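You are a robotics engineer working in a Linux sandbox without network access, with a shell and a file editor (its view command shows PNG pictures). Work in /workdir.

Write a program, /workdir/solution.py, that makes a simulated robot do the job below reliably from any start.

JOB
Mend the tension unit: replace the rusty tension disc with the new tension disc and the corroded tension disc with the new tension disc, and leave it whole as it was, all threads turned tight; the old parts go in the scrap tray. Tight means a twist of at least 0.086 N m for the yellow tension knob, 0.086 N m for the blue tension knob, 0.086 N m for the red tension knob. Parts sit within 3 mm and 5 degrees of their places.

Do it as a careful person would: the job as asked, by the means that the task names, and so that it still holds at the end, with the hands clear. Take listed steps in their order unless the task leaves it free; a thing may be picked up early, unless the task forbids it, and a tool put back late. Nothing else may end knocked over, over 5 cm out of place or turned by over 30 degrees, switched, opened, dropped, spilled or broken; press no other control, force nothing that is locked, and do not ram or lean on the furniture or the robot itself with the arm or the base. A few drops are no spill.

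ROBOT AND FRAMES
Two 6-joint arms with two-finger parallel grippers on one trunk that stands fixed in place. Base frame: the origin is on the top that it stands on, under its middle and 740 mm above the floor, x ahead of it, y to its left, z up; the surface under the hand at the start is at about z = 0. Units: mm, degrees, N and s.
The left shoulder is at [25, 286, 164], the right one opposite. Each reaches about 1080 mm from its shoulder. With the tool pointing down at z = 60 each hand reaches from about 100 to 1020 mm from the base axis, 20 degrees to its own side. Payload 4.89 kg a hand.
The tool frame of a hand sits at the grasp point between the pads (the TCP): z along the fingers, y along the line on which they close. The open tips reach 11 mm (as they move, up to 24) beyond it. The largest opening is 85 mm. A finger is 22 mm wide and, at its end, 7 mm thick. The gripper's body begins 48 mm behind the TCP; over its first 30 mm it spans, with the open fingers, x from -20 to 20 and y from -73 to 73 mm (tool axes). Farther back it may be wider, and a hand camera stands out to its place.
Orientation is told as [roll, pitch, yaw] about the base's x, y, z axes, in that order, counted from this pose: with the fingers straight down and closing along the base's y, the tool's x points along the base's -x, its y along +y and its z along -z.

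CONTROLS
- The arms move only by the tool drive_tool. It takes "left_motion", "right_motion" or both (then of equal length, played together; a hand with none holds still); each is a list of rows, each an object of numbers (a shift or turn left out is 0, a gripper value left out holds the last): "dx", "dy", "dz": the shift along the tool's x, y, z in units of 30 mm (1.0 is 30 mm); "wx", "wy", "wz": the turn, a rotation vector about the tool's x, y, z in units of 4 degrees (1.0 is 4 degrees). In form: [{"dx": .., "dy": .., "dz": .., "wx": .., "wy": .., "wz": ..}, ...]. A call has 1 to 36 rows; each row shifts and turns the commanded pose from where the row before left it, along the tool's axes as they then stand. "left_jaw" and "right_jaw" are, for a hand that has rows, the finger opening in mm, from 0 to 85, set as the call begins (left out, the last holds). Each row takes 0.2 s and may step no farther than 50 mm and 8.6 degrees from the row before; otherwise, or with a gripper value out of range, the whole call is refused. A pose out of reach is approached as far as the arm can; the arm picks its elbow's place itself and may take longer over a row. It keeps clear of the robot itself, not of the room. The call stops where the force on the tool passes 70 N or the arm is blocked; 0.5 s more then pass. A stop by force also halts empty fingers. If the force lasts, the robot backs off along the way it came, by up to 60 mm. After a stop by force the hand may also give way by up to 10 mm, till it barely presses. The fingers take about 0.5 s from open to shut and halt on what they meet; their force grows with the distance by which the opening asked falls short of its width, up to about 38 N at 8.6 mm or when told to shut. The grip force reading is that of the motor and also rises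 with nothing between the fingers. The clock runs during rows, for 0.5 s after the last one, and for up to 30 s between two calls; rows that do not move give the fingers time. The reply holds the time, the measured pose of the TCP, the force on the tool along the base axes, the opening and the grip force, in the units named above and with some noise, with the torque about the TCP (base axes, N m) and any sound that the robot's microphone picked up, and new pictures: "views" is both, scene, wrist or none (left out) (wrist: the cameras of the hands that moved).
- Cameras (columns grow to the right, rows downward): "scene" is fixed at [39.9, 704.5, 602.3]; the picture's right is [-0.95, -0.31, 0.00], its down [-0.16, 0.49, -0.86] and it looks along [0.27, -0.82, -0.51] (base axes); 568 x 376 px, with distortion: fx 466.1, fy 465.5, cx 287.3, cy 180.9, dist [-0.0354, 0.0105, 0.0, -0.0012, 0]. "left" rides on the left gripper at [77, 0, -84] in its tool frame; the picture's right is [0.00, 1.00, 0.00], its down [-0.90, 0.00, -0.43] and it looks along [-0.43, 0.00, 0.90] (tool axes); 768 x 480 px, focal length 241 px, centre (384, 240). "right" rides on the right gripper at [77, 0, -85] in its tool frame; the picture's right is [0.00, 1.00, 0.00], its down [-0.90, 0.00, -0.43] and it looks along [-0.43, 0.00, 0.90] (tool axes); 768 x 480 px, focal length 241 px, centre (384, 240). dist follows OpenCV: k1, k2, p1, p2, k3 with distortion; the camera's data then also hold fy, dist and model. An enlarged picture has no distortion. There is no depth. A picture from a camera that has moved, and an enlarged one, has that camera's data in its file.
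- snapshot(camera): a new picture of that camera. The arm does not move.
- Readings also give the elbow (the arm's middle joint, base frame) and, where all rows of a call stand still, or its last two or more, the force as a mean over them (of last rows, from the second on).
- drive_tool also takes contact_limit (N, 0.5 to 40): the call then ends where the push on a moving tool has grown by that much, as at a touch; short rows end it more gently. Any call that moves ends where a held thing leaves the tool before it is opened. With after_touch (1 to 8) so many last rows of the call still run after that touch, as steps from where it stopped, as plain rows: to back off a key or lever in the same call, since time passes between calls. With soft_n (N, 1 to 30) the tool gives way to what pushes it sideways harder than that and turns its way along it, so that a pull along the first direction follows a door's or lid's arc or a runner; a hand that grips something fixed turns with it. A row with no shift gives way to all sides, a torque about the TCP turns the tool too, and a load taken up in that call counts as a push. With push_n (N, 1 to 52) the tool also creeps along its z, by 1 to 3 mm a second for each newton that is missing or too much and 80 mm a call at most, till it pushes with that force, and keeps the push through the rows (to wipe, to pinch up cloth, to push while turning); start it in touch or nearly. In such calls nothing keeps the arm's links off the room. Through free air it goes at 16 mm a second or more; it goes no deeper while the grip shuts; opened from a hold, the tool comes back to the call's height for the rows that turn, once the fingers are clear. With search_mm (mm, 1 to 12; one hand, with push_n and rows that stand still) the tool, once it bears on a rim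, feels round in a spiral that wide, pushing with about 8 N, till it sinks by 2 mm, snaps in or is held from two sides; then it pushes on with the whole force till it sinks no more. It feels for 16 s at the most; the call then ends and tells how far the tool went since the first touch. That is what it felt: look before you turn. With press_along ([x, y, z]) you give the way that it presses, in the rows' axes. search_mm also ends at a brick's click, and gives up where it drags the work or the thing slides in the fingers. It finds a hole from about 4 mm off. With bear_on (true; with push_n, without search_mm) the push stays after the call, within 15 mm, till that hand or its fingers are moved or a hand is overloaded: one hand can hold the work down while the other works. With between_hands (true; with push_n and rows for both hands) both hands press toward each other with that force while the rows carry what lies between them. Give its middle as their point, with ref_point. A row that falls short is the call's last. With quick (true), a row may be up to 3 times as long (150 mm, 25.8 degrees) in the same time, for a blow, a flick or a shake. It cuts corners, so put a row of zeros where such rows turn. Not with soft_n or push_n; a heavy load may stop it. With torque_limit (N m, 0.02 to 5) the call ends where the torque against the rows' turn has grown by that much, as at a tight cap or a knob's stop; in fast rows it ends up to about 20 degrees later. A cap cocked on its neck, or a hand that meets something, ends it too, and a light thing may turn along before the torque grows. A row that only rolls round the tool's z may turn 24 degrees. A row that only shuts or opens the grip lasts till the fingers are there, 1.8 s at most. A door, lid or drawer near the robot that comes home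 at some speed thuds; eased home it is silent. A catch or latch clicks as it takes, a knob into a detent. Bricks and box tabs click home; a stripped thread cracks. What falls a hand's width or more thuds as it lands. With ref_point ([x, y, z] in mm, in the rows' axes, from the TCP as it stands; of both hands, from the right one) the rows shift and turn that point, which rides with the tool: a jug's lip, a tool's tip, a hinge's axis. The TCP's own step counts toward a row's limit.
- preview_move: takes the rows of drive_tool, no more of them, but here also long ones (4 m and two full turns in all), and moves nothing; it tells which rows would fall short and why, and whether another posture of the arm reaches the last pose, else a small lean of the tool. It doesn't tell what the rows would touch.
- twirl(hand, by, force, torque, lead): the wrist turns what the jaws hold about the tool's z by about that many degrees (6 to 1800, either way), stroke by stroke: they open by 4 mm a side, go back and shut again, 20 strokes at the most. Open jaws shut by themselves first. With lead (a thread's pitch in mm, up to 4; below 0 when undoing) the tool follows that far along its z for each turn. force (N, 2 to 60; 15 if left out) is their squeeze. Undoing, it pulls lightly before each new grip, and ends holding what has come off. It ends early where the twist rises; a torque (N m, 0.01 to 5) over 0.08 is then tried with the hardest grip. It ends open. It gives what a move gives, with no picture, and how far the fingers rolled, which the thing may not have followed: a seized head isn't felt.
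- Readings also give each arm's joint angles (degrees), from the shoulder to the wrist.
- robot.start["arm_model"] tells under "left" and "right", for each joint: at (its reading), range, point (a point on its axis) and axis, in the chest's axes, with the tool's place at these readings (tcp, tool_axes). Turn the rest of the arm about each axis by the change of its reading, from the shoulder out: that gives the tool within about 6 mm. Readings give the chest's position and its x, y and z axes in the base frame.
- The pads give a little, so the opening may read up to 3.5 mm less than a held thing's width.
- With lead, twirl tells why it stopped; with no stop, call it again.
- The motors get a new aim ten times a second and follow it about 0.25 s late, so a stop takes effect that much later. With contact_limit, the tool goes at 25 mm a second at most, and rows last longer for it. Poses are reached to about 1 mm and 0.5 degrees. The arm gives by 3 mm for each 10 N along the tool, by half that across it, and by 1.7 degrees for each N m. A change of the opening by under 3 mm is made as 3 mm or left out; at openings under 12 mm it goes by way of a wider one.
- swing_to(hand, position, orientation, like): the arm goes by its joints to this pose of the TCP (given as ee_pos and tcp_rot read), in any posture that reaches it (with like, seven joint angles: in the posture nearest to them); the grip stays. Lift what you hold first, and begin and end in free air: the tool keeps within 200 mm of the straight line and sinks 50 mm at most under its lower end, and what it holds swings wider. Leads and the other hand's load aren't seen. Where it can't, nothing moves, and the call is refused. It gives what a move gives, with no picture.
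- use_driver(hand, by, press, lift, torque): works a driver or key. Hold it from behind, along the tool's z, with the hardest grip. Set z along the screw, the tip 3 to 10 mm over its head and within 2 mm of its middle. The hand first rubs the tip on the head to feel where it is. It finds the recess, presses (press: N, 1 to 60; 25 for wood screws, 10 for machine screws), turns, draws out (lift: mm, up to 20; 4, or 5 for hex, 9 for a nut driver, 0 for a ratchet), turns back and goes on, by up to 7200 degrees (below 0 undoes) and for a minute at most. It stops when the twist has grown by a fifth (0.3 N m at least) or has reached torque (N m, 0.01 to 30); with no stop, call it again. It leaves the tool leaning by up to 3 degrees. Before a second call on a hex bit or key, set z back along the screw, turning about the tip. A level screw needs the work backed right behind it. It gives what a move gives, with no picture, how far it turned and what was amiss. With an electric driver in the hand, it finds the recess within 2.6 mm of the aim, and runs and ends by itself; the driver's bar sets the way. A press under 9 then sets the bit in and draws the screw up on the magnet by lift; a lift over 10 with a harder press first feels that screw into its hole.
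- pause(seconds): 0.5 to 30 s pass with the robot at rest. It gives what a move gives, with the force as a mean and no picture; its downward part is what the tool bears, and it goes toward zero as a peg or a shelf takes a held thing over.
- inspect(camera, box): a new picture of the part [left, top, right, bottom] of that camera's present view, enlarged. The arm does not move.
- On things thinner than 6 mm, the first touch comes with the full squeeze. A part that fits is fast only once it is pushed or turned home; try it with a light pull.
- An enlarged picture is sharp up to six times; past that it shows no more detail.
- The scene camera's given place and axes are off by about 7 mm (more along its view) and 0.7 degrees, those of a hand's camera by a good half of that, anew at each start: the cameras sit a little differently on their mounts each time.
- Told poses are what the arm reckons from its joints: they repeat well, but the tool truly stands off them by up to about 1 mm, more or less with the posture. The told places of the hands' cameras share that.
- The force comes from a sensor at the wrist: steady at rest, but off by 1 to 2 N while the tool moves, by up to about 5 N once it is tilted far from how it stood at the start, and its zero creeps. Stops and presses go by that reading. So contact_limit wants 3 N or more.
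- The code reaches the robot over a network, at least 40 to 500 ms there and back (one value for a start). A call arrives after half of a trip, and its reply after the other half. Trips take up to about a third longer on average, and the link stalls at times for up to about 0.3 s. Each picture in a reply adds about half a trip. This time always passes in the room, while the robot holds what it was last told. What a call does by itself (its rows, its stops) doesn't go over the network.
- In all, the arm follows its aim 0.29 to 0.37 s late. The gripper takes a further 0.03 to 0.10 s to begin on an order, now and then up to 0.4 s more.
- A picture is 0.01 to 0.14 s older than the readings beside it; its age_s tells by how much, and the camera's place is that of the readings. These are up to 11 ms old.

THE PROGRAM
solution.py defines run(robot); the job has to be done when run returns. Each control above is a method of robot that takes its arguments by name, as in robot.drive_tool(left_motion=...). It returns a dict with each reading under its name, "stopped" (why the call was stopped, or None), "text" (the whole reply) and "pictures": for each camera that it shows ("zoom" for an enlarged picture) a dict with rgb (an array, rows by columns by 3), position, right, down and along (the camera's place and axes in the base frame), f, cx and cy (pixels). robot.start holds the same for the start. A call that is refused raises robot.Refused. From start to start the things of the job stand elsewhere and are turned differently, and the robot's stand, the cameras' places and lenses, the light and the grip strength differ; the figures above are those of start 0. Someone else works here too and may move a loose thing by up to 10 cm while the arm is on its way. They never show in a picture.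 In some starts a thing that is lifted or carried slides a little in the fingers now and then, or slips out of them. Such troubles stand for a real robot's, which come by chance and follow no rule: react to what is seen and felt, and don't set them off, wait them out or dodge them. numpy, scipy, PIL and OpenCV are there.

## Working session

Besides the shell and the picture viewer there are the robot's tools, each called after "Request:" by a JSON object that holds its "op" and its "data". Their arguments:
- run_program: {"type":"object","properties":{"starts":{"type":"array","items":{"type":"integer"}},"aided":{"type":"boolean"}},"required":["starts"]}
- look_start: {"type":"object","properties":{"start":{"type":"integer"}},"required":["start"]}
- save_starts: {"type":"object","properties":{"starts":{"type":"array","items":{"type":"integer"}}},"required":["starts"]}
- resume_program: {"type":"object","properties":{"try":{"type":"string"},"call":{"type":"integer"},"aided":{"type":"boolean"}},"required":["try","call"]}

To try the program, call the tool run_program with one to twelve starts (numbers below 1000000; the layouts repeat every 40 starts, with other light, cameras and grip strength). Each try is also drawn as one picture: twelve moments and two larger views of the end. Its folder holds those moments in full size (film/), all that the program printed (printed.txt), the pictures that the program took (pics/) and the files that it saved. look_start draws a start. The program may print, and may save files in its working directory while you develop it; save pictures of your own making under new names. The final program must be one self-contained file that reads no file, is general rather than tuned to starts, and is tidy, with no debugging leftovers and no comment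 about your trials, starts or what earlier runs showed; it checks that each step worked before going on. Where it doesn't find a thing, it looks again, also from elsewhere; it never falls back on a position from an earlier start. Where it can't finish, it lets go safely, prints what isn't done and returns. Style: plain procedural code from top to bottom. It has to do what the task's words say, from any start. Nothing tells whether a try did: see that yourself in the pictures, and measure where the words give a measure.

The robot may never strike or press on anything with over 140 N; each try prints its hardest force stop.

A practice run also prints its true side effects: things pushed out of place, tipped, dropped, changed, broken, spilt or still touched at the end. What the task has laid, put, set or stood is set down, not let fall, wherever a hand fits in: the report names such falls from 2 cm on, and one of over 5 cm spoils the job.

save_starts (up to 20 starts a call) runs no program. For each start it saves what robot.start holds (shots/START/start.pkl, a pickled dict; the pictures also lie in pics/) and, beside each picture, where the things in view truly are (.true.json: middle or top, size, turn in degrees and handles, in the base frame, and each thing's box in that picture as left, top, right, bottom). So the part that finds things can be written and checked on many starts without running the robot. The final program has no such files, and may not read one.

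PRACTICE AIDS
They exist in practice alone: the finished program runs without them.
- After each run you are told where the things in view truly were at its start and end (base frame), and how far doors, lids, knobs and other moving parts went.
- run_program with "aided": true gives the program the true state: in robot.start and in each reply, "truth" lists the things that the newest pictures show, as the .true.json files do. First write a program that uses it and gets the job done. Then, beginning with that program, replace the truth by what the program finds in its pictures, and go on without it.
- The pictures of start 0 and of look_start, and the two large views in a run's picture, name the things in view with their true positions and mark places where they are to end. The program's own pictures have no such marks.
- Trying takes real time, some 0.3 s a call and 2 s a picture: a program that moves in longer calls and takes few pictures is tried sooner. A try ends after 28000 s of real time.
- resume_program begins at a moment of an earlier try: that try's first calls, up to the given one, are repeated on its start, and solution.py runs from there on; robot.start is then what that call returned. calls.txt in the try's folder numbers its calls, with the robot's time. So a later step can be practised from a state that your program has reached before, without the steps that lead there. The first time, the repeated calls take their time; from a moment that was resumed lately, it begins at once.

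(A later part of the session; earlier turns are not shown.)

```bash
cd /workdir; R=$(ls -d runs/* | tail -1); echo $R; cut -c1-200 $R/log.txt | grep -v 'locate(view#[0-9]*, knob.*, 14)' | head -120
```

```text
runs/012_start5
> find_unit() t=5.8
find_unit() = [[269.35, 25.87, 95.0], [269.59, -37.41, 95.0], [269.46, -101.16, 95.0]]
note_unit([[269.35, 25.87, 95.0], [269.59, -37.41, 95.0], [269.46, -101.16, 95.0]]) = None
> calibrate() t=8.5
  note_unit([[269.85, 25.22, 95.0], [270.49, -39.98, 95.0], [271.09, -105.38, 95.0]]) = None
  > touch_knob(blue) t=33.8
    . #23 t=45.5 [271.1, -39.6, 119.0] [0.0, 0.0, 0.5] F [0.7, 0.0, 1.1] gap 13.7 stopped in row 15 (right hand): 
  touch_knob() = 95.048
  note_unit([[269.85, 25.22, 95.05], [270.49, -39.98, 95.05], [271.09, -105.38, 95.05]]) = None
> old_discs_on(yellow) t=47.0
  locate(view#27, knob, [269.85, 25.22, 95.05], 5) = {top=[270.49, 25.09, 95.05], axis=[-0.0, -0.0, 1.0], seen=0.849, score=0.799}
  disc_state(view#27, [270.49, 25.09, 61.05]) = None
  disc_state(view#27, [270.49, 25.09, 57.05]) = rusty
old_discs_on() = {'rusty': '[yellow, 3]'}
> old_discs_on(blue) t=50.0
  locate(view#31, knob, [270.49, -39.98, 95.05], 5) = {top=[270.51, -39.91, 95.05], axis=[-0.0, -0.0, 1.0], seen=0.922, score=0.801}
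  disc_state(view#31, [270.51, -39.91, 61.05]) = None
  disc_state(view#31, [270.51, -39.91, 57.05]) = None
old_discs_on() = {}
> old_discs_on(red) t=54.4
  locate(view#35, knob, [271.09, -105.38, 95.05], 5) = {top=[270.59, -104.83, 95.05], axis=[-0.0, -0.0, 1.0], seen=0.906, score=0.793}
  disc_state(view#35, [270.59, -104.83, 61.05]) = None
  disc_state(view#35, [270.59, -104.83, 57.05]) = corroded
old_discs_on() = {'corroded': '[red, 3]'}
> replace_disc(rusty, yellow, 3) t=58.9
  > touch_knob(yellow) t=58.9
    . #39 t=67.7 [269.9, 25.1, 118.7] [0.1, 0.0, 0.5] F [0.6, 0.5, 1.1] gap 13.7 stopped in row 15 (right hand): 
  touch_knob() = 94.748
  > free_spots(3) t=69.2
  free_spots() = [[383.47, -38.95, 9.05], [381.47, -96.95, 9.05], [381.47, 19.05, 9.05]]
  locate(view#45, knob, [270.49, 25.09, 94.75], 5) = {top=[270.7, 25.02, 94.75], axis=[-0.0, -0.0, 1.0], seen=0.771, score=0.798}
  > unscrew({name=yellow knob, top=[270.7, 25.02, 94.75], offset=None, axis=None}) t=75.1
    twirl() = [None, -720.000]
    twirl() = [None, -720.000]
    twirl() = [None, -720.000]
      . #71 t=307.0 [268.7, 24.6, 116.4] [0.1, -0.1, -159.7] F [-0.2, 0.1, -0.5] gap 24.9 it has come off its thread and is still held
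    twirl() = [it has come off its thread and is still held, -200.000]
  > park({name=yellow knob, top=[268.7, 24.6, 105.58], offset=[0.02, -0.02, 10.82], axis=[-0.0, 0.0, -1.0]}, [383.47, -38.95, 9.05]) t=307.0
    > set_down({name=yellow knob, top=[268.7, 24.6, 105.58], offset=[0.02, -0.02, 10.82], axis=[-0.0, 0.0, -1.0]}, [383.47, -38.95, 9.05]) t=318.7
      > look_in_hand({name=yellow knob, top=[268.7, 24.6, 105.58], offset=[0.02, -0.02, 10.82], axis=[-0.0, 0.0, -1.0]}) t=318.7
        locate(view#76, knob, [383.45, -38.97, 56.23], 10) = {top=[381.82, -38.73, 57.62], axis=[-0.0, 0.0, 1.0], seen=0.984, score=0.862}
      look_in_hand() = {top=[381.82, -38.73, 57.62], axis=[-0.0, 0.0, 1.0], seen=0.984, score=0.862}
      . #79 t=325.7 [385.4, -39.3, 35.5] [0.0, 0.0, 0.8] F [0.5, 0.1, 0.2] gap 24.9 stopped in row 9 (right hand): 
      . #80 t=327.6 [385.4, -39.3, 35.5] [0.1, 0.0, 0.8] F [0.0, 0.2, -0.1] gap 34.8 
      locate(view#82, knob, [383.74, -39.08, 25.05], 10) = {top=[384.45, -38.95, 25.05], axis=[-0.0, -0.0, 1.0], seen=0.802, score=0.834}
    set_down() = True
  > pick({name=yellow post's spring, top=[270.7, 25.02, 78.75], offset=None, axis=None}) t=329.2
    . #89 t=342.6 [270.4, 24.7, 89.0] [-0.1, 0.2, 0.3] F [0.1, 0.0, 0.2] gap 16.3 
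  > park({name=yellow post's spring, top=[270.7, 25.02, 78.75], offset=[-0.34, 0.33, 10.25], axis=[0.0, -0.0, -1.0]}, [381.47, -96.95, 9.05]) t=342.6
    > set_down({name=yellow post's spring, top=[270.7, 25.02, 78.75], offset=[-0.34, 0.33, 10.25], axis=[0.0, -0.0, -1.0]}, [381.47, -96.95, 9.05]) t=351.4
      > look_in_hand({name=yellow post's spring, top=[270.7, 25.02, 78.75], offset=[-0.34, 0.33, 10.25], axis=[0.0, -0.0, -1.0]}) t=351.4
        locate(view#94, spring, [381.81, -96.62, 56.8], 10) = {top=[380.33, -96.74, 58.26], axis=[-0.0, 0.0, 1.0], seen=0.958, score=0.871}
      look_in_hand() = {top=[380.33, -96.74, 58.26], axis=[-0.0, 0.0, 1.0], seen=0.958, score=0.871}
      . #97 t=358.2 [381.5, -97.7, 36.9] [-0.1, -0.1, 0.3] F [-0.2, 0.0, 0.5] gap 16.3 stopped in row 8 (right hand): 
      . #98 t=360.0 [381.4, -97.7, 36.8] [-0.2, -0.1, 0.3] F [0.0, 0.1, -0.3] gap 26.4 
      locate(view#100, spring, [380.37, -97.5, 27.05], 10) = {top=[381.52, -97.23, 27.05], axis=[-0.0, -0.0, 1.0], seen=0.995, score=0.871}
    set_down() = True
  > pick({name=yellow post's upper disc, top=[270.7, 25.02, 60.75], offset=None, axis=None}) t=361.7
    . #107 t=374.5 [270.3, 24.8, 80.1] [0.2, 0.2, 0.8] F [-0.1, 0.3, 0.1] gap 30.0 
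  > park({name=yellow post's upper disc, top=[270.7, 25.02, 60.75], offset=[-0.47, 0.14, 19.35], axis=[0.0, 0.0, -1.0]}, [381.47, 19.05, 9.05]) t=374.5
    > set_down({name=yellow post's upper disc, top=[270.7, 25.02, 60.75], offset=[-0.47, 0.14, 19.35], axis=[0.0, 0.0, -1.0]}, [381.47, 19.05, 9.05]) t=382.6
      > look_in_hand({name=yellow post's upper disc, top=[270.7, 25.02, 60.75], offset=[-0.47, 0.14, 19.35], axis=[0.0, 0.0, -1.0]}) t=382.6
        locate(view#112, disc, [381.94, 19.2, 47.7], 10) = {top=[380.72, 19.27, 48.85], axis=[-0.01, 0.01, 1.0], seen=0.911, score=0.862}
      look_in_hand() = {top=[380.72, 19.27, 48.85], axis=[-0.01, 0.01, 1.0], seen=0.911, score=0.862}
      . #115 t=389.8 [381.6, 19.1, 32.5] [0.1, 0.2, 0.8] F [0.3, 0.7, 1.1] gap 30.0 stopped in row 9 (right hand): 
      . #116 t=391.6 [381.6, 19.1, 32.5] [0.1, 0.2, 0.8] F [0.1, 0.6, 0.3] gap 39.5 
      locate(view#118, disc, [380.79, 19.36, 13.05], 10) = {top=[381.41, 20.18, 13.05], axis=[-0.0, -0.0, 1.0], seen=0.625, score=0.902}
    set_down() = True
  tray_in(view#121) = {place=[287.66, 170.94, 31.05], long=148.762, short=115.786, angle=0.255}
  > pick({name=rusty disc, top=[270.7, 25.02, 56.75], offset=None, axis=None}) t=398.4
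    . #127 t=409.8 [270.6, 25.0, 76.2] [-0.1, 0.0, 0.3] F [-0.5, 0.6, -0.3] gap 30.0 
  > scrap({name=rusty disc, top=[270.7, 25.02, 56.75], offset=[-0.1, 0.05, 19.45], axis=[0.0, -0.0, -1.0]}) t=409.8
    tray_in(view#133) = {place=[284.49, 174.6, 31.05], long=138.285, short=110.242, angle=0.218}
    > set_down({name=rusty disc, top=[270.7, 25.02, 56.75], offset=[-0.1, 0.05, 19.45], axis=[0.0, -0.0, -1.0]}, [254.49, 174.49, 13.05]) t=425.7
      > look_in_hand({name=rusty disc, top=[270.7, 25.02, 56.75], offset=[-0.1, 0.05, 19.45], axis=[0.0, -0.0, -1.0]}) t=425.7
        locate(view#137, disc, [254.59, 174.54, 47.6], 10) = {top=[253.21, 174.68, 48.82], axis=[0.0, 0.0, 1.0], seen=0.604, score=0.679}
      look_in_hand() = {top=[253.21, 174.68, 48.82], axis=[0.0, 0.0, 1.0], seen=0.604, score=0.679}
      . #140 t=432.7 [256.3, 174.6, 36.3] [-0.1, 0.0, 0.3] F [0.0, 0.1, 0.7] gap 30.0 stopped in row 9 (right hand): 
      . #141 t=434.5 [256.2, 174.5, 36.3] [-0.1, 0.0, 0.3] F [0.2, 0.0, -0.3] gap 39.5 
      locate(view#143, disc, [255.03, 174.77, 17.05], 10) = {top=[255.84, 174.84, 17.05], axis=[-0.0, 0.0, 1.0], seen=0.688, score=0.780}
    set_down() = True
  > find_new_disc() t=436.0
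    locate(view#147, disc, [371.54, -209.95, 25.05], 8) = {top=[372.33, -210.69, 25.05], axis=[-0.0, 0.0, 1.0], seen=0.745, score=0.885}
  find_new_disc() = [372.33, -210.69, 25.05]
  > pick({name=new disc, top=[372.33, -210.69, 25.05], offset=None, axis=None}) t=441.4
    locate(view#150, disc, [372.33, -210.69, 25.05], 10) = {top=[370.71, -209.8, 25.05], axis=[-0.0, -0.0, 1.0], seen=0.510, score=0.887}
    . #154 t=454.4 [370.6, -209.5, 44.8] [0.0, 0.0, 0.8] F [-0.3, 0.1, 0.3] gap 29.6 
  > thread_on({name=new disc, top=[370.71, -209.8, 25.05], offset=[-0.1, -0.31, 19.75], axis=[0.0, 0.0, -1.0]}, yellow, 56.748) t=454.4
    > look_in_hand({name=new disc, top=[370.71, -209.8, 25.05], offset=[-0.1, -0.31, 19.75], axis=[0.0, 0.0, -1.0]}) t=464.0
      locate(view#159, disc, [270.81, 24.71, 115.3], 10) = {top=[269.78, 25.26, 116.14], axis=[-0.01, 0.01, 1.0], seen=0.802, score=0.775}
    look_in_hand() = {top=[269.78, 25.26, 116.14], axis=[-0.01, 0.01, 1.0], seen=0.802, score=0.775}
    . #169 t=478.6 [271.4, 24.8, 113.2] [-0.1, 0.0, 0.8] F [-0.2, 0.0, -0.1] gap 29.6 stopped in row 8 (right hand): 
    . #170 t=494.5 [269.8, 25.0, 76.9] [0.0, -0.4, 0.7] F [-0.1, 0.2, -0.2] gap 29.6 ght hand): it sank and bears again, or is held from two sides; the com
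    . #171 t=496.4 [270.0, 25.0, 76.9] [0.0, -0.4, 0.7] F [0.1, 0.3, -0.2] gap 39.5 
  > pick({name=yellow post's upper disc, top=[381.41, 20.18, 13.05], offset=[0.75, 0.24, 18.19], axis=[0.01, 0.01, -1.0]}) t=496.4
    locate(view#175, disc, [381.41, 20.18, 13.05], 10) = {top=[381.8, 20.07, 13.05], axis=[-0.0, -0.0, 1.0], seen=0.583, score=0.898}
    . #180 t=510.6 [381.8, 20.3, 33.6] [0.0, 0.0, 0.7] F [-0.1, -0.2, 0.3] gap 29.3 
  > thread_on({name=yellow post's upper disc, top=[381.8, 20.07, 13.05], offset=[0.0, -0.23, 20.55], axis=[0.0, 0.0, -1.0]}, yellow, 60.748) t=510.6
    > look_in_hand({name=yellow post's upper disc, top=[381.8, 20.07, 13.05], offset=[0.0, -0.23, 20.55], axis=[0.0, 0.0, -1.0]}) t=518.1
      locate(view#185, disc, [270.7, 24.79, 114.5], 10) = {top=[269.72, 25.25, 115.24], axis=[-0.01, 0.01, 1.0], seen=0.823, score=0.792}
    look_in_hand() = {top=[269.72, 25.25, 115.24], axis=[-0.01, 0.01, 1.0], seen=0.823, score=0.792}
    . #192 t=531.9 [271.3, 24.7, 81.7] [0.0, 0.0, 0.7] F [0.2, 0.1, 0.8] gap 29.3 stopped in row 5 (right hand): 
    . #193 t=533.8 [271.2, 24.7, 81.6] [0.0, 0.0, 0.7] F [-0.1, 0.0, 0.0] gap 39.1 
  > pick({name=yellow post's spring, top=[381.52, -97.23, 27.05], offset=[1.14, 0.22, 8.79], axis=[0.0, 0.0, -1.0]}) t=533.8
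    locate(view#197, spring, [381.52, -97.23, 27.05], 10) = {top=[381.74, -97.4, 27.05], axis=[-0.0, -0.0, 1.0], seen=0.990, score=0.893}
    . #202 t=549.0 [381.7, -97.1, 37.3] [0.0, 0.0, 0.4] F [-0.4, 0.3, -0.1] gap 16.3 
  > thread_on({name=yellow post's spring, top=[381.74, -97.4, 27.05], offset=[-0.04, -0.3, 10.25], axis=[0.0, 0.0, -1.0]}, yellow, 78.748) t=549.0
    > look_in_hand({name=yellow post's spring, top=[381.74, -97.4, 27.05], offset=[-0.04, -0.3, 10.25], axis=[0.0, 0.0, -1.0]}) t=557.6
      locate(view#207, spring, [270.74, 24.72, 124.8], 10) = {top=[269.5, 25.28, 125.99], axis=[-0.0, 0.0, 1.0], seen=0.922, score=0.751}
    look_in_hand() = {top=[269.5, 25.28, 125.99], axis=[-0.0, 0.0, 1.0], seen=0.922, score=0.751}
    . #216 t=573.8 [271.4, 24.8, 89.4] [0.0, 0.0, 0.4] F [-0.1, 0.5, 0.3] gap 16.3 stopped in row 6 (right hand): 
    . #217 t=575.6 [271.3, 24.8, 89.4] [0.0, 0.0, 0.4] F [-0.2, 0.4, -0.4] gap 26.4 
  > pick({name=yellow knob, top=[384.45, -38.95, 25.05], offset=[1.65, 0.24, 9.43], axis=[0.0, 0.0, -1.0]}) t=575.6
    locate(view#221, knob, [384.45, -38.95, 25.05], 10) = {top=[384.58, -39.05, 25.05], axis=[-0.0, -0.0, 1.0], seen=0.807, score=0.828}
    . #224 t=587.6 [384.8, -39.4, 35.7] [0.0, 0.0, 0.4] F [0.0, 0.1, 0.2] gap 24.9 
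  > thread_on({name=yellow knob, top=[384.58, -39.05, 25.05], offset=[0.22, 0.35, 10.65], axis=[0.0, 0.0, -1.0]}, yellow, 101.148) t=587.6
    > look_in_hand({name=yellow knob, top=[384.58, -39.05, 25.05], offset=[0.22, 0.35, 10.65], axis=[0.0, 0.0, -1.0]}) t=595.6
      locate(view#229, knob, [270.48, 25.36, 124.4], 10) = {top=[269.53, 25.26, 125.31], axis=[0.0, 0.0, 1.0], seen=0.974, score=0.852}
    look_in_hand() = {top=[269.53, 25.26, 125.31], axis=[0.0, 0.0, 1.0], seen=0.974, score=0.852}
    . #236 t=606.1 [272.4, 24.6, 117.3] [0.0, 0.0, 0.4] F [-0.2, 0.4, 0.7] gap 24.9 stopped in row 7 (right hand): 
```

```bash
cd /workdir; R=runs/012_start5; tail -n +121 $R/log.txt | grep -E '^ *(\. #|> (screw|tigh|unscr|repl|old)|twirl|twist|touch_knob\(\)|mount|locate.*knob.*, 5\)|SOUND|!)' | cut -c1-150 | grep -vE 'gap (39|26|34|40|16|29|30)'
```

```text
    . #224 t=587.6 [384.8, -39.4, 35.7] [0.0, 0.0, 0.4] F [0.0, 0.1, 0.2] gap 24.9 
    . #236 t=606.1 [272.4, 24.6, 117.3] [0.0, 0.0, 0.4] F [-0.2, 0.4, 0.7] gap 24.9 stopped in row 7 (right hand): 
    . #237 t=610.8 [271.1, 24.5, 111.6] [-0.2, 0.4, 0.4] F [-0.2, 1.0, 0.2] gap 24.9 ght hand): it sank and bears again, or is held from two sides; th
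  > screw_down(yellow) t=612.7
    twirl() = [None, 720.000]
    twirl() = [None, 720.000]
      . #250 t=789.2 [269.2, 24.6, 107.2] [0.7, 0.0, 63.7] F [-0.5, 0.0, -0.6] gap 37.6 the twist at the wrist rose to the torque asked for
    twirl() = [the twist at the wrist rose to the torque asked for, 674.000]
      . #254 t=798.6 [270.7, 24.8, 118.8] [0.0, 0.0, 0.6] F [-0.3, 0.1, 0.3] gap 14.4 stopped in row 15 (right hand): 
    touch_knob() = 94.840
  > tighten(yellow) t=800.0
    twist_now() = 0.000
    . #261 t=813.6 [270.1, 24.3, 105.7] [0.5, 0.0, 150.8] F [-1.4, -1.7, -0.5] gap 24.9 
    twist_now() = 0.043
    twist_now() = 0.083
    twist_now() = 0.087
    twist_now() = 0.063
    twist_now() = 0.067
    twist_now() = 0.067
    twist_now() = 0.080
    twist_now() = 0.103
    twist_now() = 0.117
    twist_now() = 0.113
    twist_now() = 0.140
    . #308 t=875.8 [270.9, 24.6, 105.5] [0.2, 0.1, 120.3] F [-0.5, 0.0, 0.3] gap 38.4 
  > old_discs_on(yellow) t=877.5
    locate(view#312, knob, [270.7, 25.02, 94.75], 5) = {top=[270.53, 25.76, 94.75], axis=[-0.0, -0.0, 1.0], seen=0.714, score=0.781}
> replace_disc(corroded, red, 3) t=883.0
    . #316 t=891.6 [270.8, -104.7, 119.1] [0.0, 0.1, 0.5] F [-0.5, 0.2, 0.5] gap 13.7 stopped in row 14 (right hand): 
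  touch_knob() = 95.148
  locate(view#322, knob, [270.59, -104.83, 95.15], 5) = {top=[270.58, -104.0, 95.15], axis=[-0.0, -0.0, 1.0], seen=0.906, score=0.800}
  > unscrew({name=red knob, top=[270.58, -104.0, 95.15], offset=None, axis=None}) t=898.9
    twirl() = [None, -720.000]
    twirl() = [None, -720.000]
    twirl() = [None, -720.000]
      . #333 t=1111.4 [268.4, -104.9, 117.7] [0.0, -0.4, -170.0] F [-0.1, -0.4, -1.0] gap 24.9 it has come off its thread and is still held
    twirl() = [it has come off its thread and is still held, -190.000]
      . #341 t=1129.9 [385.7, -38.8, 36.0] [0.0, 0.1, 0.8] F [0.0, 0.0, 0.1] gap 24.9 stopped in row 8 (right hand): 
    . #488 t=1392.2 [384.9, -37.9, 36.2] [-0.1, 0.1, 0.5] F [-0.5, 0.2, -0.7] gap 24.9 
    . #503 t=1414.4 [272.3, -103.7, 117.8] [-0.1, -0.1, 0.5] F [-0.5, -0.1, -0.4] gap 24.9 stopped in row 7 (right hand): 
    . #504 t=1420.0 [270.1, -105.2, 112.3] [0.0, 0.1, 0.5] F [-0.8, 0.2, -0.1] gap 24.9 ght hand): it sank and bears again, or is held from two sides;
  > screw_down(red) t=1421.8
    twirl() = [None, 720.000]
    twirl() = [None, 720.000]
    twirl() = [None, 720.000]
      . #516 t=1599.4 [270.6, -105.0, 106.6] [-0.1, 0.2, -7.1] F [0.1, -0.2, -0.7] gap 37.6 the twist at the wrist rose to the torque asked for
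    twirl() = [the twist at the wrist rose to the torque asked for, 7.000]
      . #520 t=1608.3 [271.0, -103.9, 119.0] [-0.1, 0.2, 0.5] F [0.1, -0.1, -0.3] gap 13.7 stopped in row 16 (right hand): 
    touch_knob() = 95.048
  > tighten(red) t=1609.7
    twist_now() = 0.000
    . #527 t=1623.2 [270.4, -104.7, 105.9] [0.2, 0.1, 150.6] F [-2.9, -4.2, 0.5] gap 24.3 
    twist_now() = 0.007
    twist_now() = 0.087
    twist_now() = 0.100
    twist_now() = 0.090
    twist_now() = 0.077
    twist_now() = 0.123
    twist_now() = 0.130
    twist_now() = 0.130
    twist_now() = 0.147
    . #565 t=1673.7 [271.1, -103.8, 106.3] [0.0, 0.1, 126.7] F [-0.2, 0.1, -0.8] gap 38.4 
  > old_discs_on(red) t=1675.4
    locate(view#569, knob, [270.58, -104.0, 95.15], 5) = {top=[269.64, -102.71, 95.15], axis=[-0.0, -0.0, 1.0], seen=0.943, score=0.792}
> tighten(blue) t=1680.8
  twist_now() = 0.023
  . #578 t=1698.6 [270.7, -39.0, 105.9] [-0.2, 0.1, 150.5] F [2.1, 3.4, -0.9] gap 24.9 
  twist_now() = 0.053
  twist_now() = 0.047
  twist_now() = 0.043
  twist_now() = 0.110
  twist_now() = 0.110
  twist_now() = 0.120
  twist_now() = 0.140
  twist_now() = 0.143
  twist_now() = 0.143
  twist_now() = 0.137
  twist_now() = 0.153
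  twist_now() = 0.167
  . #627 t=1764.0 [270.1, -39.4, 105.9] [-0.1, 0.2, 118.6] F [-1.0, 0.4, -0.8] gap 37.6 
mount [-2.65  0.31 -2.15 -0.13  0.06  0.  ] real 3500
```

```bash
cd /workdir && ls && cat p1_head.py p2_move.py p3_see.py
```

```text
build.sh
clean.py
dbg.py
lib0.py
lib1.py
mont.py
mount0.pkl
mount17.pkl
mount23.pkl
mount33.pkl
mount5.pkl
mount9.pkl
p1_head.py
p2_move.py
p3_see.py
p4_find.py
p5_job.py
pics
runs
shots
show_truth.py
solution.py
start0
t_cal.py
t_hand.py
t_prof.py
v
vis.py
"""Mend the tension unit: swap the rusty and the corroded disc for new ones.

The right hand does the work and finds everything with its own camera. For each
old disc it takes off the parts above it and stands them on the mat, lays the old
disc in the scrap tray, fits a new one, rebuilds the stack and tightens the knob.
Lengths are in mm, angles in degrees. A part's place is the middle of its top face.
"""
from types import SimpleNamespace

import cv2
import numpy as np
from scipy import ndimage
from scipy.optimize import least_squares
from scipy.spatial.transform import Rotation

# Parts. rims: the circles seen from above, as (radius, depth under the top face).
# tips: how far under the top face the fingertips reach when they grip.
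KINDS = {
    "knob": SimpleNamespace(width=25.0, height=16.0, tips=13.0, rims=[(3.35, 0), (11.5, 0)]),
    "spring": SimpleNamespace(width=17.0, height=18.0, tips=14.0, rims=[(3.72, 0), (7.0, 0)]),
    "disc": SimpleNamespace(width=30.0, height=4.0, tips=4.0, rims=[(4.08, 0), (14.95, 1.45)]),
}
# The stack on a post, from the top: kind, and depth of its top under that of the tight knob.
STACK = [("knob", 0.0), ("spring", 16.0), ("disc", 34.0), ("disc", 38.0)]
POST_DEPTH, PLATE_DEPTH, MAT_DEPTH = 5.0, 52.0, 86.0   # under the top of a tight knob
POST_SPACING = 65.0
PEG_HEIGHT = 12.0
TRAY_SIZE, TRAY_RIM, TRAY_FLOOR = (150.0, 110.0), 22.0, 4.0
PITCH, THREAD_LENGTH = 1.0, 6.4
TIGHT, TIGHTEN_TO = 0.086, 0.15                        # N m
# Colours, as hue range in degrees and least saturation.
COLOURS = {"red": (-15, 12, 0.5), "rusty": (12, 36, 0.55), "yellow": (38, 70, 0.5),
           "green": (105, 185, 0.2), "corroded": (105, 185, 0.3), "blue": (200, 250, 0.45)}
KNOBS = ("yellow", "blue", "red")
OLD_DISCS = ("rusty", "corroded")

UP = np.array([0.0, 0.0, 1.0])
DOWN_POSE = np.diag([-1.0, 1.0, -1.0])
ANGLES = np.linspace(0, 2 * np.pi, 96, endpoint=False)
LANE = 75.0        # parts are carried along the unit this far from its posts

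S = SimpleNamespace()   # the robot, its last reading, and what has been found so far


class Trouble(Exception):
    """A step did not work and cannot be put right."""


class Slipped(Exception):
    """The part has left the fingers."""


# ---------------------------------------------------------------- moving

def turn(vector):
    return Rotation.from_rotvec(vector, degrees=True).as_matrix()


def turn_between(a, b):
    """Rotation vector from orientation a to b, in a's axes."""
    return Rotation.from_matrix(a.T @ b).as_rotvec(degrees=True)


def upright(yaw=0.0):
    """Fingers straight down, closing along the row of posts, plus a yaw."""
    return turn(UP * (S.yaw + yaw)) @ DOWN_POSE


def pose(hand="right"):
    axes = Rotation.from_euler("xyz", S.reading[hand + "_tcp_rot"], degrees=True).as_matrix()
    return np.array(S.reading[hand + "_ee_pos"], float), axes @ DOWN_POSE


def gap():
    return S.reading["right_finger_gap"]


def finger_reach(opening):
    """How far the fingertips stand beyond the TCP."""
    return np.interp(opening, [0, 18, 24, 30, 40, 60, 85], [23.8, 24, 23.9, 23.4, 22.4, 18.6, 10.6])


def row(shift=(0, 0, 0), spin=(0, 0, 0)):
    values = np.r_[np.divide(shift, 30), np.divide(spin, 4)]
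    return dict(zip(("dx", "dy", "dz", "wx", "wy", "wz"), map(float, values)))


def drive(rows, hand="right", **options):
    """Plays the rows; returns why they were stopped, or None."""
    for first in range(0, len(rows), 36):
        S.reading = S.robot.drive_tool(**{hand + "_motion": rows[first:first + 36]}, **options)
        if S.reading["stopped"]:
            S.aim[hand] = pose(hand)
            break
    if hand == "right" and S.held and gap() < S.held.grip - 2.5:
        raise Slipped
    return S.reading["stopped"]


def glide(place, axes=None, step=30.0, hand="right", **options):
    """A straight move; the wrist rolls whichever way its joint allows."""
    start, start_axes = S.aim[hand]
    place, axes = np.array(place, float), start_axes if axes is None else axes
    change = start_axes.T @ axes
    roll = np.degrees(np.arctan2(change[1, 0] - change[0, 1], change[0, 0] + change[1, 1]))
    lean = turn_between(np.eye(3), change @ turn(-roll * UP))
    if hand == "right" and abs(roll) > 10 and abs(S.reading["right_joint angles"][6] + roll) > 170:
        roll -= np.copysign(360, roll)
    count = int(max(1, np.ceil(np.linalg.norm(place - start) / step),
                    np.ceil((abs(roll) + np.linalg.norm(lean)) / 8)))
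    way = [start_axes @ turn(lean * k / count) @ turn(roll * UP * k / count) for k in range(count + 1)]
    rows = [row(a.T @ (place - start) / count, turn_between(a, b)) for a, b in zip(way, way[1:])]
    S.aim[hand] = place, axes
    return drive(rows, hand, **options)


def move(place, axes=None, step=30.0, hand="right", **options):
    """A move through free air, which has to arrive."""
    stopped = glide(place, axes, step, hand, **options)
    if stopped or np.linalg.norm(pose(hand)[0] - place) > 8:
        S.aim[hand] = pose(hand)
        raise Trouble(f"the {hand} hand did not reach {np.round(place)} ({stopped or 'out of reach'})")


def at_height(z, place=None):
    place = S.aim["right"][0] if place is None else place
    return np.array([place[0], place[1], z])


def feel_down(z, step=1.0, limit=4.0):
    """Lowers the hand toward height z; tells whether it met something."""
    return bool(glide(at_height(z), step=step, contact_limit=limit))


def settle(tolerance=0.3):
    """Nudges the arm till it reads what it was told: its joints stick a little."""
    place, axes = S.aim["right"]
    for attempt in range(8):
        now, now_axes = pose()
        miss, twist = place - now, turn_between(now_axes, axes)
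        if np.abs(miss).max() < tolerance + 0.03 * attempt and np.abs(twist).max() < 0.5:
            return
        if drive([row(0.6 * axes.T @ miss, 0.6 * twist * (np.abs(twist) > 0.3))], contact_limit=8):
            return


def set_jaws(opening):
    drive([row()] * 3, right_jaw=float(np.clip(opening, 0, 85)))


def let_go():
    width, S.held = gap(), None
    set_jaws(width + 10)


def rise():
    """Straight up, to where the fingers and what they hold clear the knobs."""
    if S.aim["right"][0][2] < S.high - 1:
        move(at_height(S.high), step=12)


def go_over(place, z, axes=None, opening=None):
    """Takes the empty hand over the unit and then down to height z at this place."""
    rise()
    jaws = {} if opening is None else {"right_jaw": float(min(opening, 85))}
    move(at_height(max(z, S.high), place), upright() if axes is None else axes, step=40, **jaws)
    if z < S.high:
        move(at_height(z, place), step=20)


def unit_frame(place):
    """Across and along the row of posts, from the middle of the unit."""
    return ((np.asarray(place) - S.middle) @ turn(UP * S.yaw))[..., :2]


def from_unit(across, along, z):
    return at_height(z, S.middle + turn(UP * S.yaw) @ [across, along, 0])


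def over_unit(place, margin=0.0):
    return np.all(np.abs(unit_frame(place)) < np.add([45, 112], margin), axis=-1)


def carry(goal):
    """Carries the held part to above the goal, low over the mat wherever the unit allows."""
    here = S.aim["right"][0]
    lane = [from_unit(LANE, unit_frame(p)[1], 0) for p in (here, goal) if unit_frame(p)[0] < LANE]
    stops = [here, *lane, goal] if np.linalg.norm((goal - here)[:2]) > 40 else [here, goal]
    for a, b in zip(stops, stops[1:]):
        z = S.high if over_unit(np.linspace(a, b, 30), 25).any() else S.low
        if abs(S.aim["right"][0][2] - z) > 1:
            move(at_height(z), step=12)
        move(at_height(z, b), upright(), step=18)


# ---------------------------------------------------------------- seeing

def corrected(picture, mount):
    """The picture with its camera's place and axes put right by the mount's error."""
    told = np.column_stack([picture["right"], picture["down"], picture["along"]])
    told = Rotation.from_matrix(told).as_matrix()
    return dict(picture, place=picture["position"] + told @ mount[:3], axes=told @ turn(mount[3:]))


def project(view, points):
    d = (np.asarray(points, float) - view["place"]) @ view["axes"]
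    return d[..., :2] / np.maximum(d[..., 2:], 1) * view["f"] + [view["cx"] - 0.5, view["cy"] - 0.5]


def on_plane(view, pixels, z):
    d = (np.asarray(pixels, float) - [view["cx"] - 0.5, view["cy"] - 0.5]) / view["f"]
    ray = np.concatenate([d, np.ones_like(d[..., :1])], -1) @ view["axes"].T
    return view["place"] + ray * (z - view["place"][2]) / ray[..., 2:]


def in_view(view, point, margin=0):
    pixel = project(view, point)
    return np.all((pixel > margin) & (pixel < np.subtract(view["rgb"].shape[1::-1], margin)), axis=-1)


def sample(image, pixels):
    pixels = pixels.astype(np.float32)
    return cv2.remap(image, pixels[..., 0], pixels[..., 1], cv2.INTER_LINEAR, borderMode=cv2.BORDER_REPLICATE)


def camera_from_tool(place, axes):
    """Where the camera is when the tool has this pose."""
    return dict(place=place + axes @ S.camera[0], axes=axes @ S.camera[1])


def snapshot():
    return corrected(S.robot.snapshot(camera="right")["pictures"]["right"], S.mount)


def close_up(point, half_width=64):
    """An enlarged picture around a point; half_width is in pixels of the whole picture."""
    wide = S.robot.start["pictures"]["right"]
    half = np.array([half_width, half_width * 0.625])
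    middle = project(dict(wide, **camera_from_tool(*pose())), point)
    middle = np.clip(middle, half, wide["rgb"].shape[1::-1] - half)
    box = [int(x) for x in np.r_[middle - half, middle + half]]
    return corrected(S.robot.inspect(camera="right", box=box)["pictures"]["zoom"], S.mount)


def is_colour(rgb, name):
    low, high, saturation = COLOURS[name]
    hsv = cv2.cvtColor(rgb.astype(np.float32) / 255, cv2.COLOR_RGB2HSV)
    return ((hsv[..., 0] - low) % 360 < high - low) & (hsv[..., 1] > saturation) & (hsv[..., 2] > 0.08)


def blobs(view, mask, z, least=15):
    """Each patch of the mask laid on height z: its middle, long and short side, and direction."""
    found = []
    for outline in cv2.findContours(mask.astype(np.uint8), cv2.RETR_EXTERNAL, cv2.CHAIN_APPROX_NONE)[0]:
        if cv2.contourArea(outline) >= least:
            middle, sides, angle = cv2.minAreaRect(np.float32(on_plane(view, outline[:, 0], z)[:, :2]))
            found.append(SimpleNamespace(place=np.array([*middle, z]), long=max(sides), short=min(sides),
                                         angle=angle if sides[0] > sides[1] else angle + 90))
    return found


def mat_region(view):
    """The green mat with all that stands on it."""
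    green = ndimage.binary_opening(is_colour(view["rgb"], "green"), iterations=2)
    labels, count = ndimage.label(green)
    region = np.zeros(green.shape, np.uint8)
    if count:
        sizes = np.bincount(labels.ravel())[1:]
        pixels = np.argwhere(np.isin(labels, 1 + np.flatnonzero(sizes > 0.1 * sizes.max())))
        cv2.fillConvexPoly(region, cv2.convexHull(np.int32(pixels[:, ::-1])), 1)
    return region > 0


def circle(top, radius, depth=0.0, lean=(0, 0)):
    points = np.stack([radius * np.cos(ANGLES), radius * np.sin(ANGLES), np.full_like(ANGLES, -depth)], -1)
    return top + points @ turn([*lean, 0]).T


def colour_share(view, points, name):
    return is_colour(sample(view["rgb"], project(view, points)[None]), name).mean()


def plane_grid(middle, half, scale):
    steps = np.arange(-int(half * scale), int(half * scale) + 1) / scale
    return middle + np.stack([*np.meshgrid(steps, steps), np.zeros((len(steps),) * 2)], -1)


def match_rims(view, tones, top, rims, reach, scale=5):
    """The level place within reach of top whose edges best run along the rims, and its score."""
    grid = plane_grid(top, reach + max(sum(rim) for rim in rims) + 2, scale)
    flat = cv2.GaussianBlur(sample(tones, project(view, grid)), (0, 0), 0.8)
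    edge = ((cv2.Sobel(flat, -1, 1, 0) / 8 + 1j * cv2.Sobel(flat, -1, 0, 1) / 8) ** 2).sum(-1)
    strength = np.sqrt(np.abs(edge))
    edge /= strength * (strength + 0.012) + 1e-9
    size = len(grid) - 2 * int(reach * scale)
    pattern = np.zeros((size, size), complex)
    for radius, depth in rims:
        seen = on_plane(view, project(view, circle(top, radius, depth)), top[2]) - top
        cells = np.clip(np.round(seen * scale).astype(int) + size // 2, 0, size - 1)
        np.add.at(pattern, (cells[:, 1], cells[:, 0]), np.exp(2j * ANGLES) / len(ANGLES) / len(rims))
    score = sum(cv2.matchTemplate(np.float32(part(edge)), np.float32(part(pattern)), cv2.TM_CCORR)
                for part in (np.real, np.imag))
    i, j = np.unravel_index(score.argmax(), score.shape)
    return score[i, j], top + np.array([j - len(score) // 2, i - len(score) // 2, 0]) / scale


def rim_edges(view, tones, top, lean, rim, band):
    """The sharpest edge within a band around each point of a rim, and a weight for it."""
    offsets = np.linspace(-band, band, 25)
    pixels = project(view, np.stack([circle(top, rim[0] + x, rim[1], lean) for x in offsets], 1))
    slope = np.linalg.norm(np.gradient(sample(tones, pixels), offsets, axis=1), axis=-1)
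    slope = ndimage.gaussian_filter1d(slope, 1.0, axis=1, mode="nearest")
    i, k = np.arange(len(ANGLES)), slope[:, 1:-1].argmax(1) + 1
    before, peak, after = slope[i, k - 1], slope[i, k], slope[i, k + 1]
    clear = (peak > before) & (peak > after) & (peak > 0.05)
    shift = np.where(clear, (before - after) / (2 * (before - 2 * peak + after) - 1e-9), 0)
    edges = pixels[i, k] + (pixels[i, k + 1] - pixels[i, k - 1]) / 2 * shift[:, None]
    return edges, clear * np.minimum(peak / 0.2, 1)


def rim_misses(view, top, lean, rim, edges):
    axes = turn([*lean, 0])
    local = dict(view, place=axes.T @ (view["place"] - top), axes=axes.T @ view["axes"])
    return np.linalg.norm(on_plane(local, edges, -rim[1])[:, :2], axis=1) - rim[0]


def locate(view, kind, near, reach, heights=(0,), free=False):
    """Fits a part's rims to the picture. With free, its height and lean are fitted as well.

    Gives its top, its axis and the share of the rims that was seen, or None.
    """
    rims = KINDS[kind].rims
    tones = cv2.GaussianBlur(np.sqrt(view["rgb"].astype(np.float32) / 255), (0, 0), 0.9)
    start = max((match_rims(view, tones, near + UP * dz, rims, reach) for dz in heights), key=lambda m: m[0])
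    first = np.r_[start[1], 0, 0]
    stiffness = np.array([0, 0, 0.01, 0.005, 0.005] if free else [0, 0, 50, 50, 50])
    fit = first
    for band in (1.0, 0.7, 0.45, 0.35) if free else (0.6, 0.45, 0.35):
        found = [rim_edges(view, tones, fit[:3], fit[3:], rim, band) for rim in rims]
        weights = np.concatenate([weight for _, weight in found])

        def misses(x):
            return np.concatenate([rim_misses(view, x[:3], x[3:], rim, edges)
                                   for rim, (edges, _) in zip(rims, found)])

        fit = least_squares(lambda x: np.r_[misses(x) * weights, (x - first) * stiffness], fit,
                            loss="cauchy", f_scale=0.06).x
    seen = np.mean((np.abs(misses(fit)) < 0.15) & (weights > 0))
    if start[0] < 0.35 or seen < 0.45:
        return None
    return SimpleNamespace(top=fit[:3], axis=turn([*fit[3:], 0]) @ UP, seen=seen, score=start[0])
```

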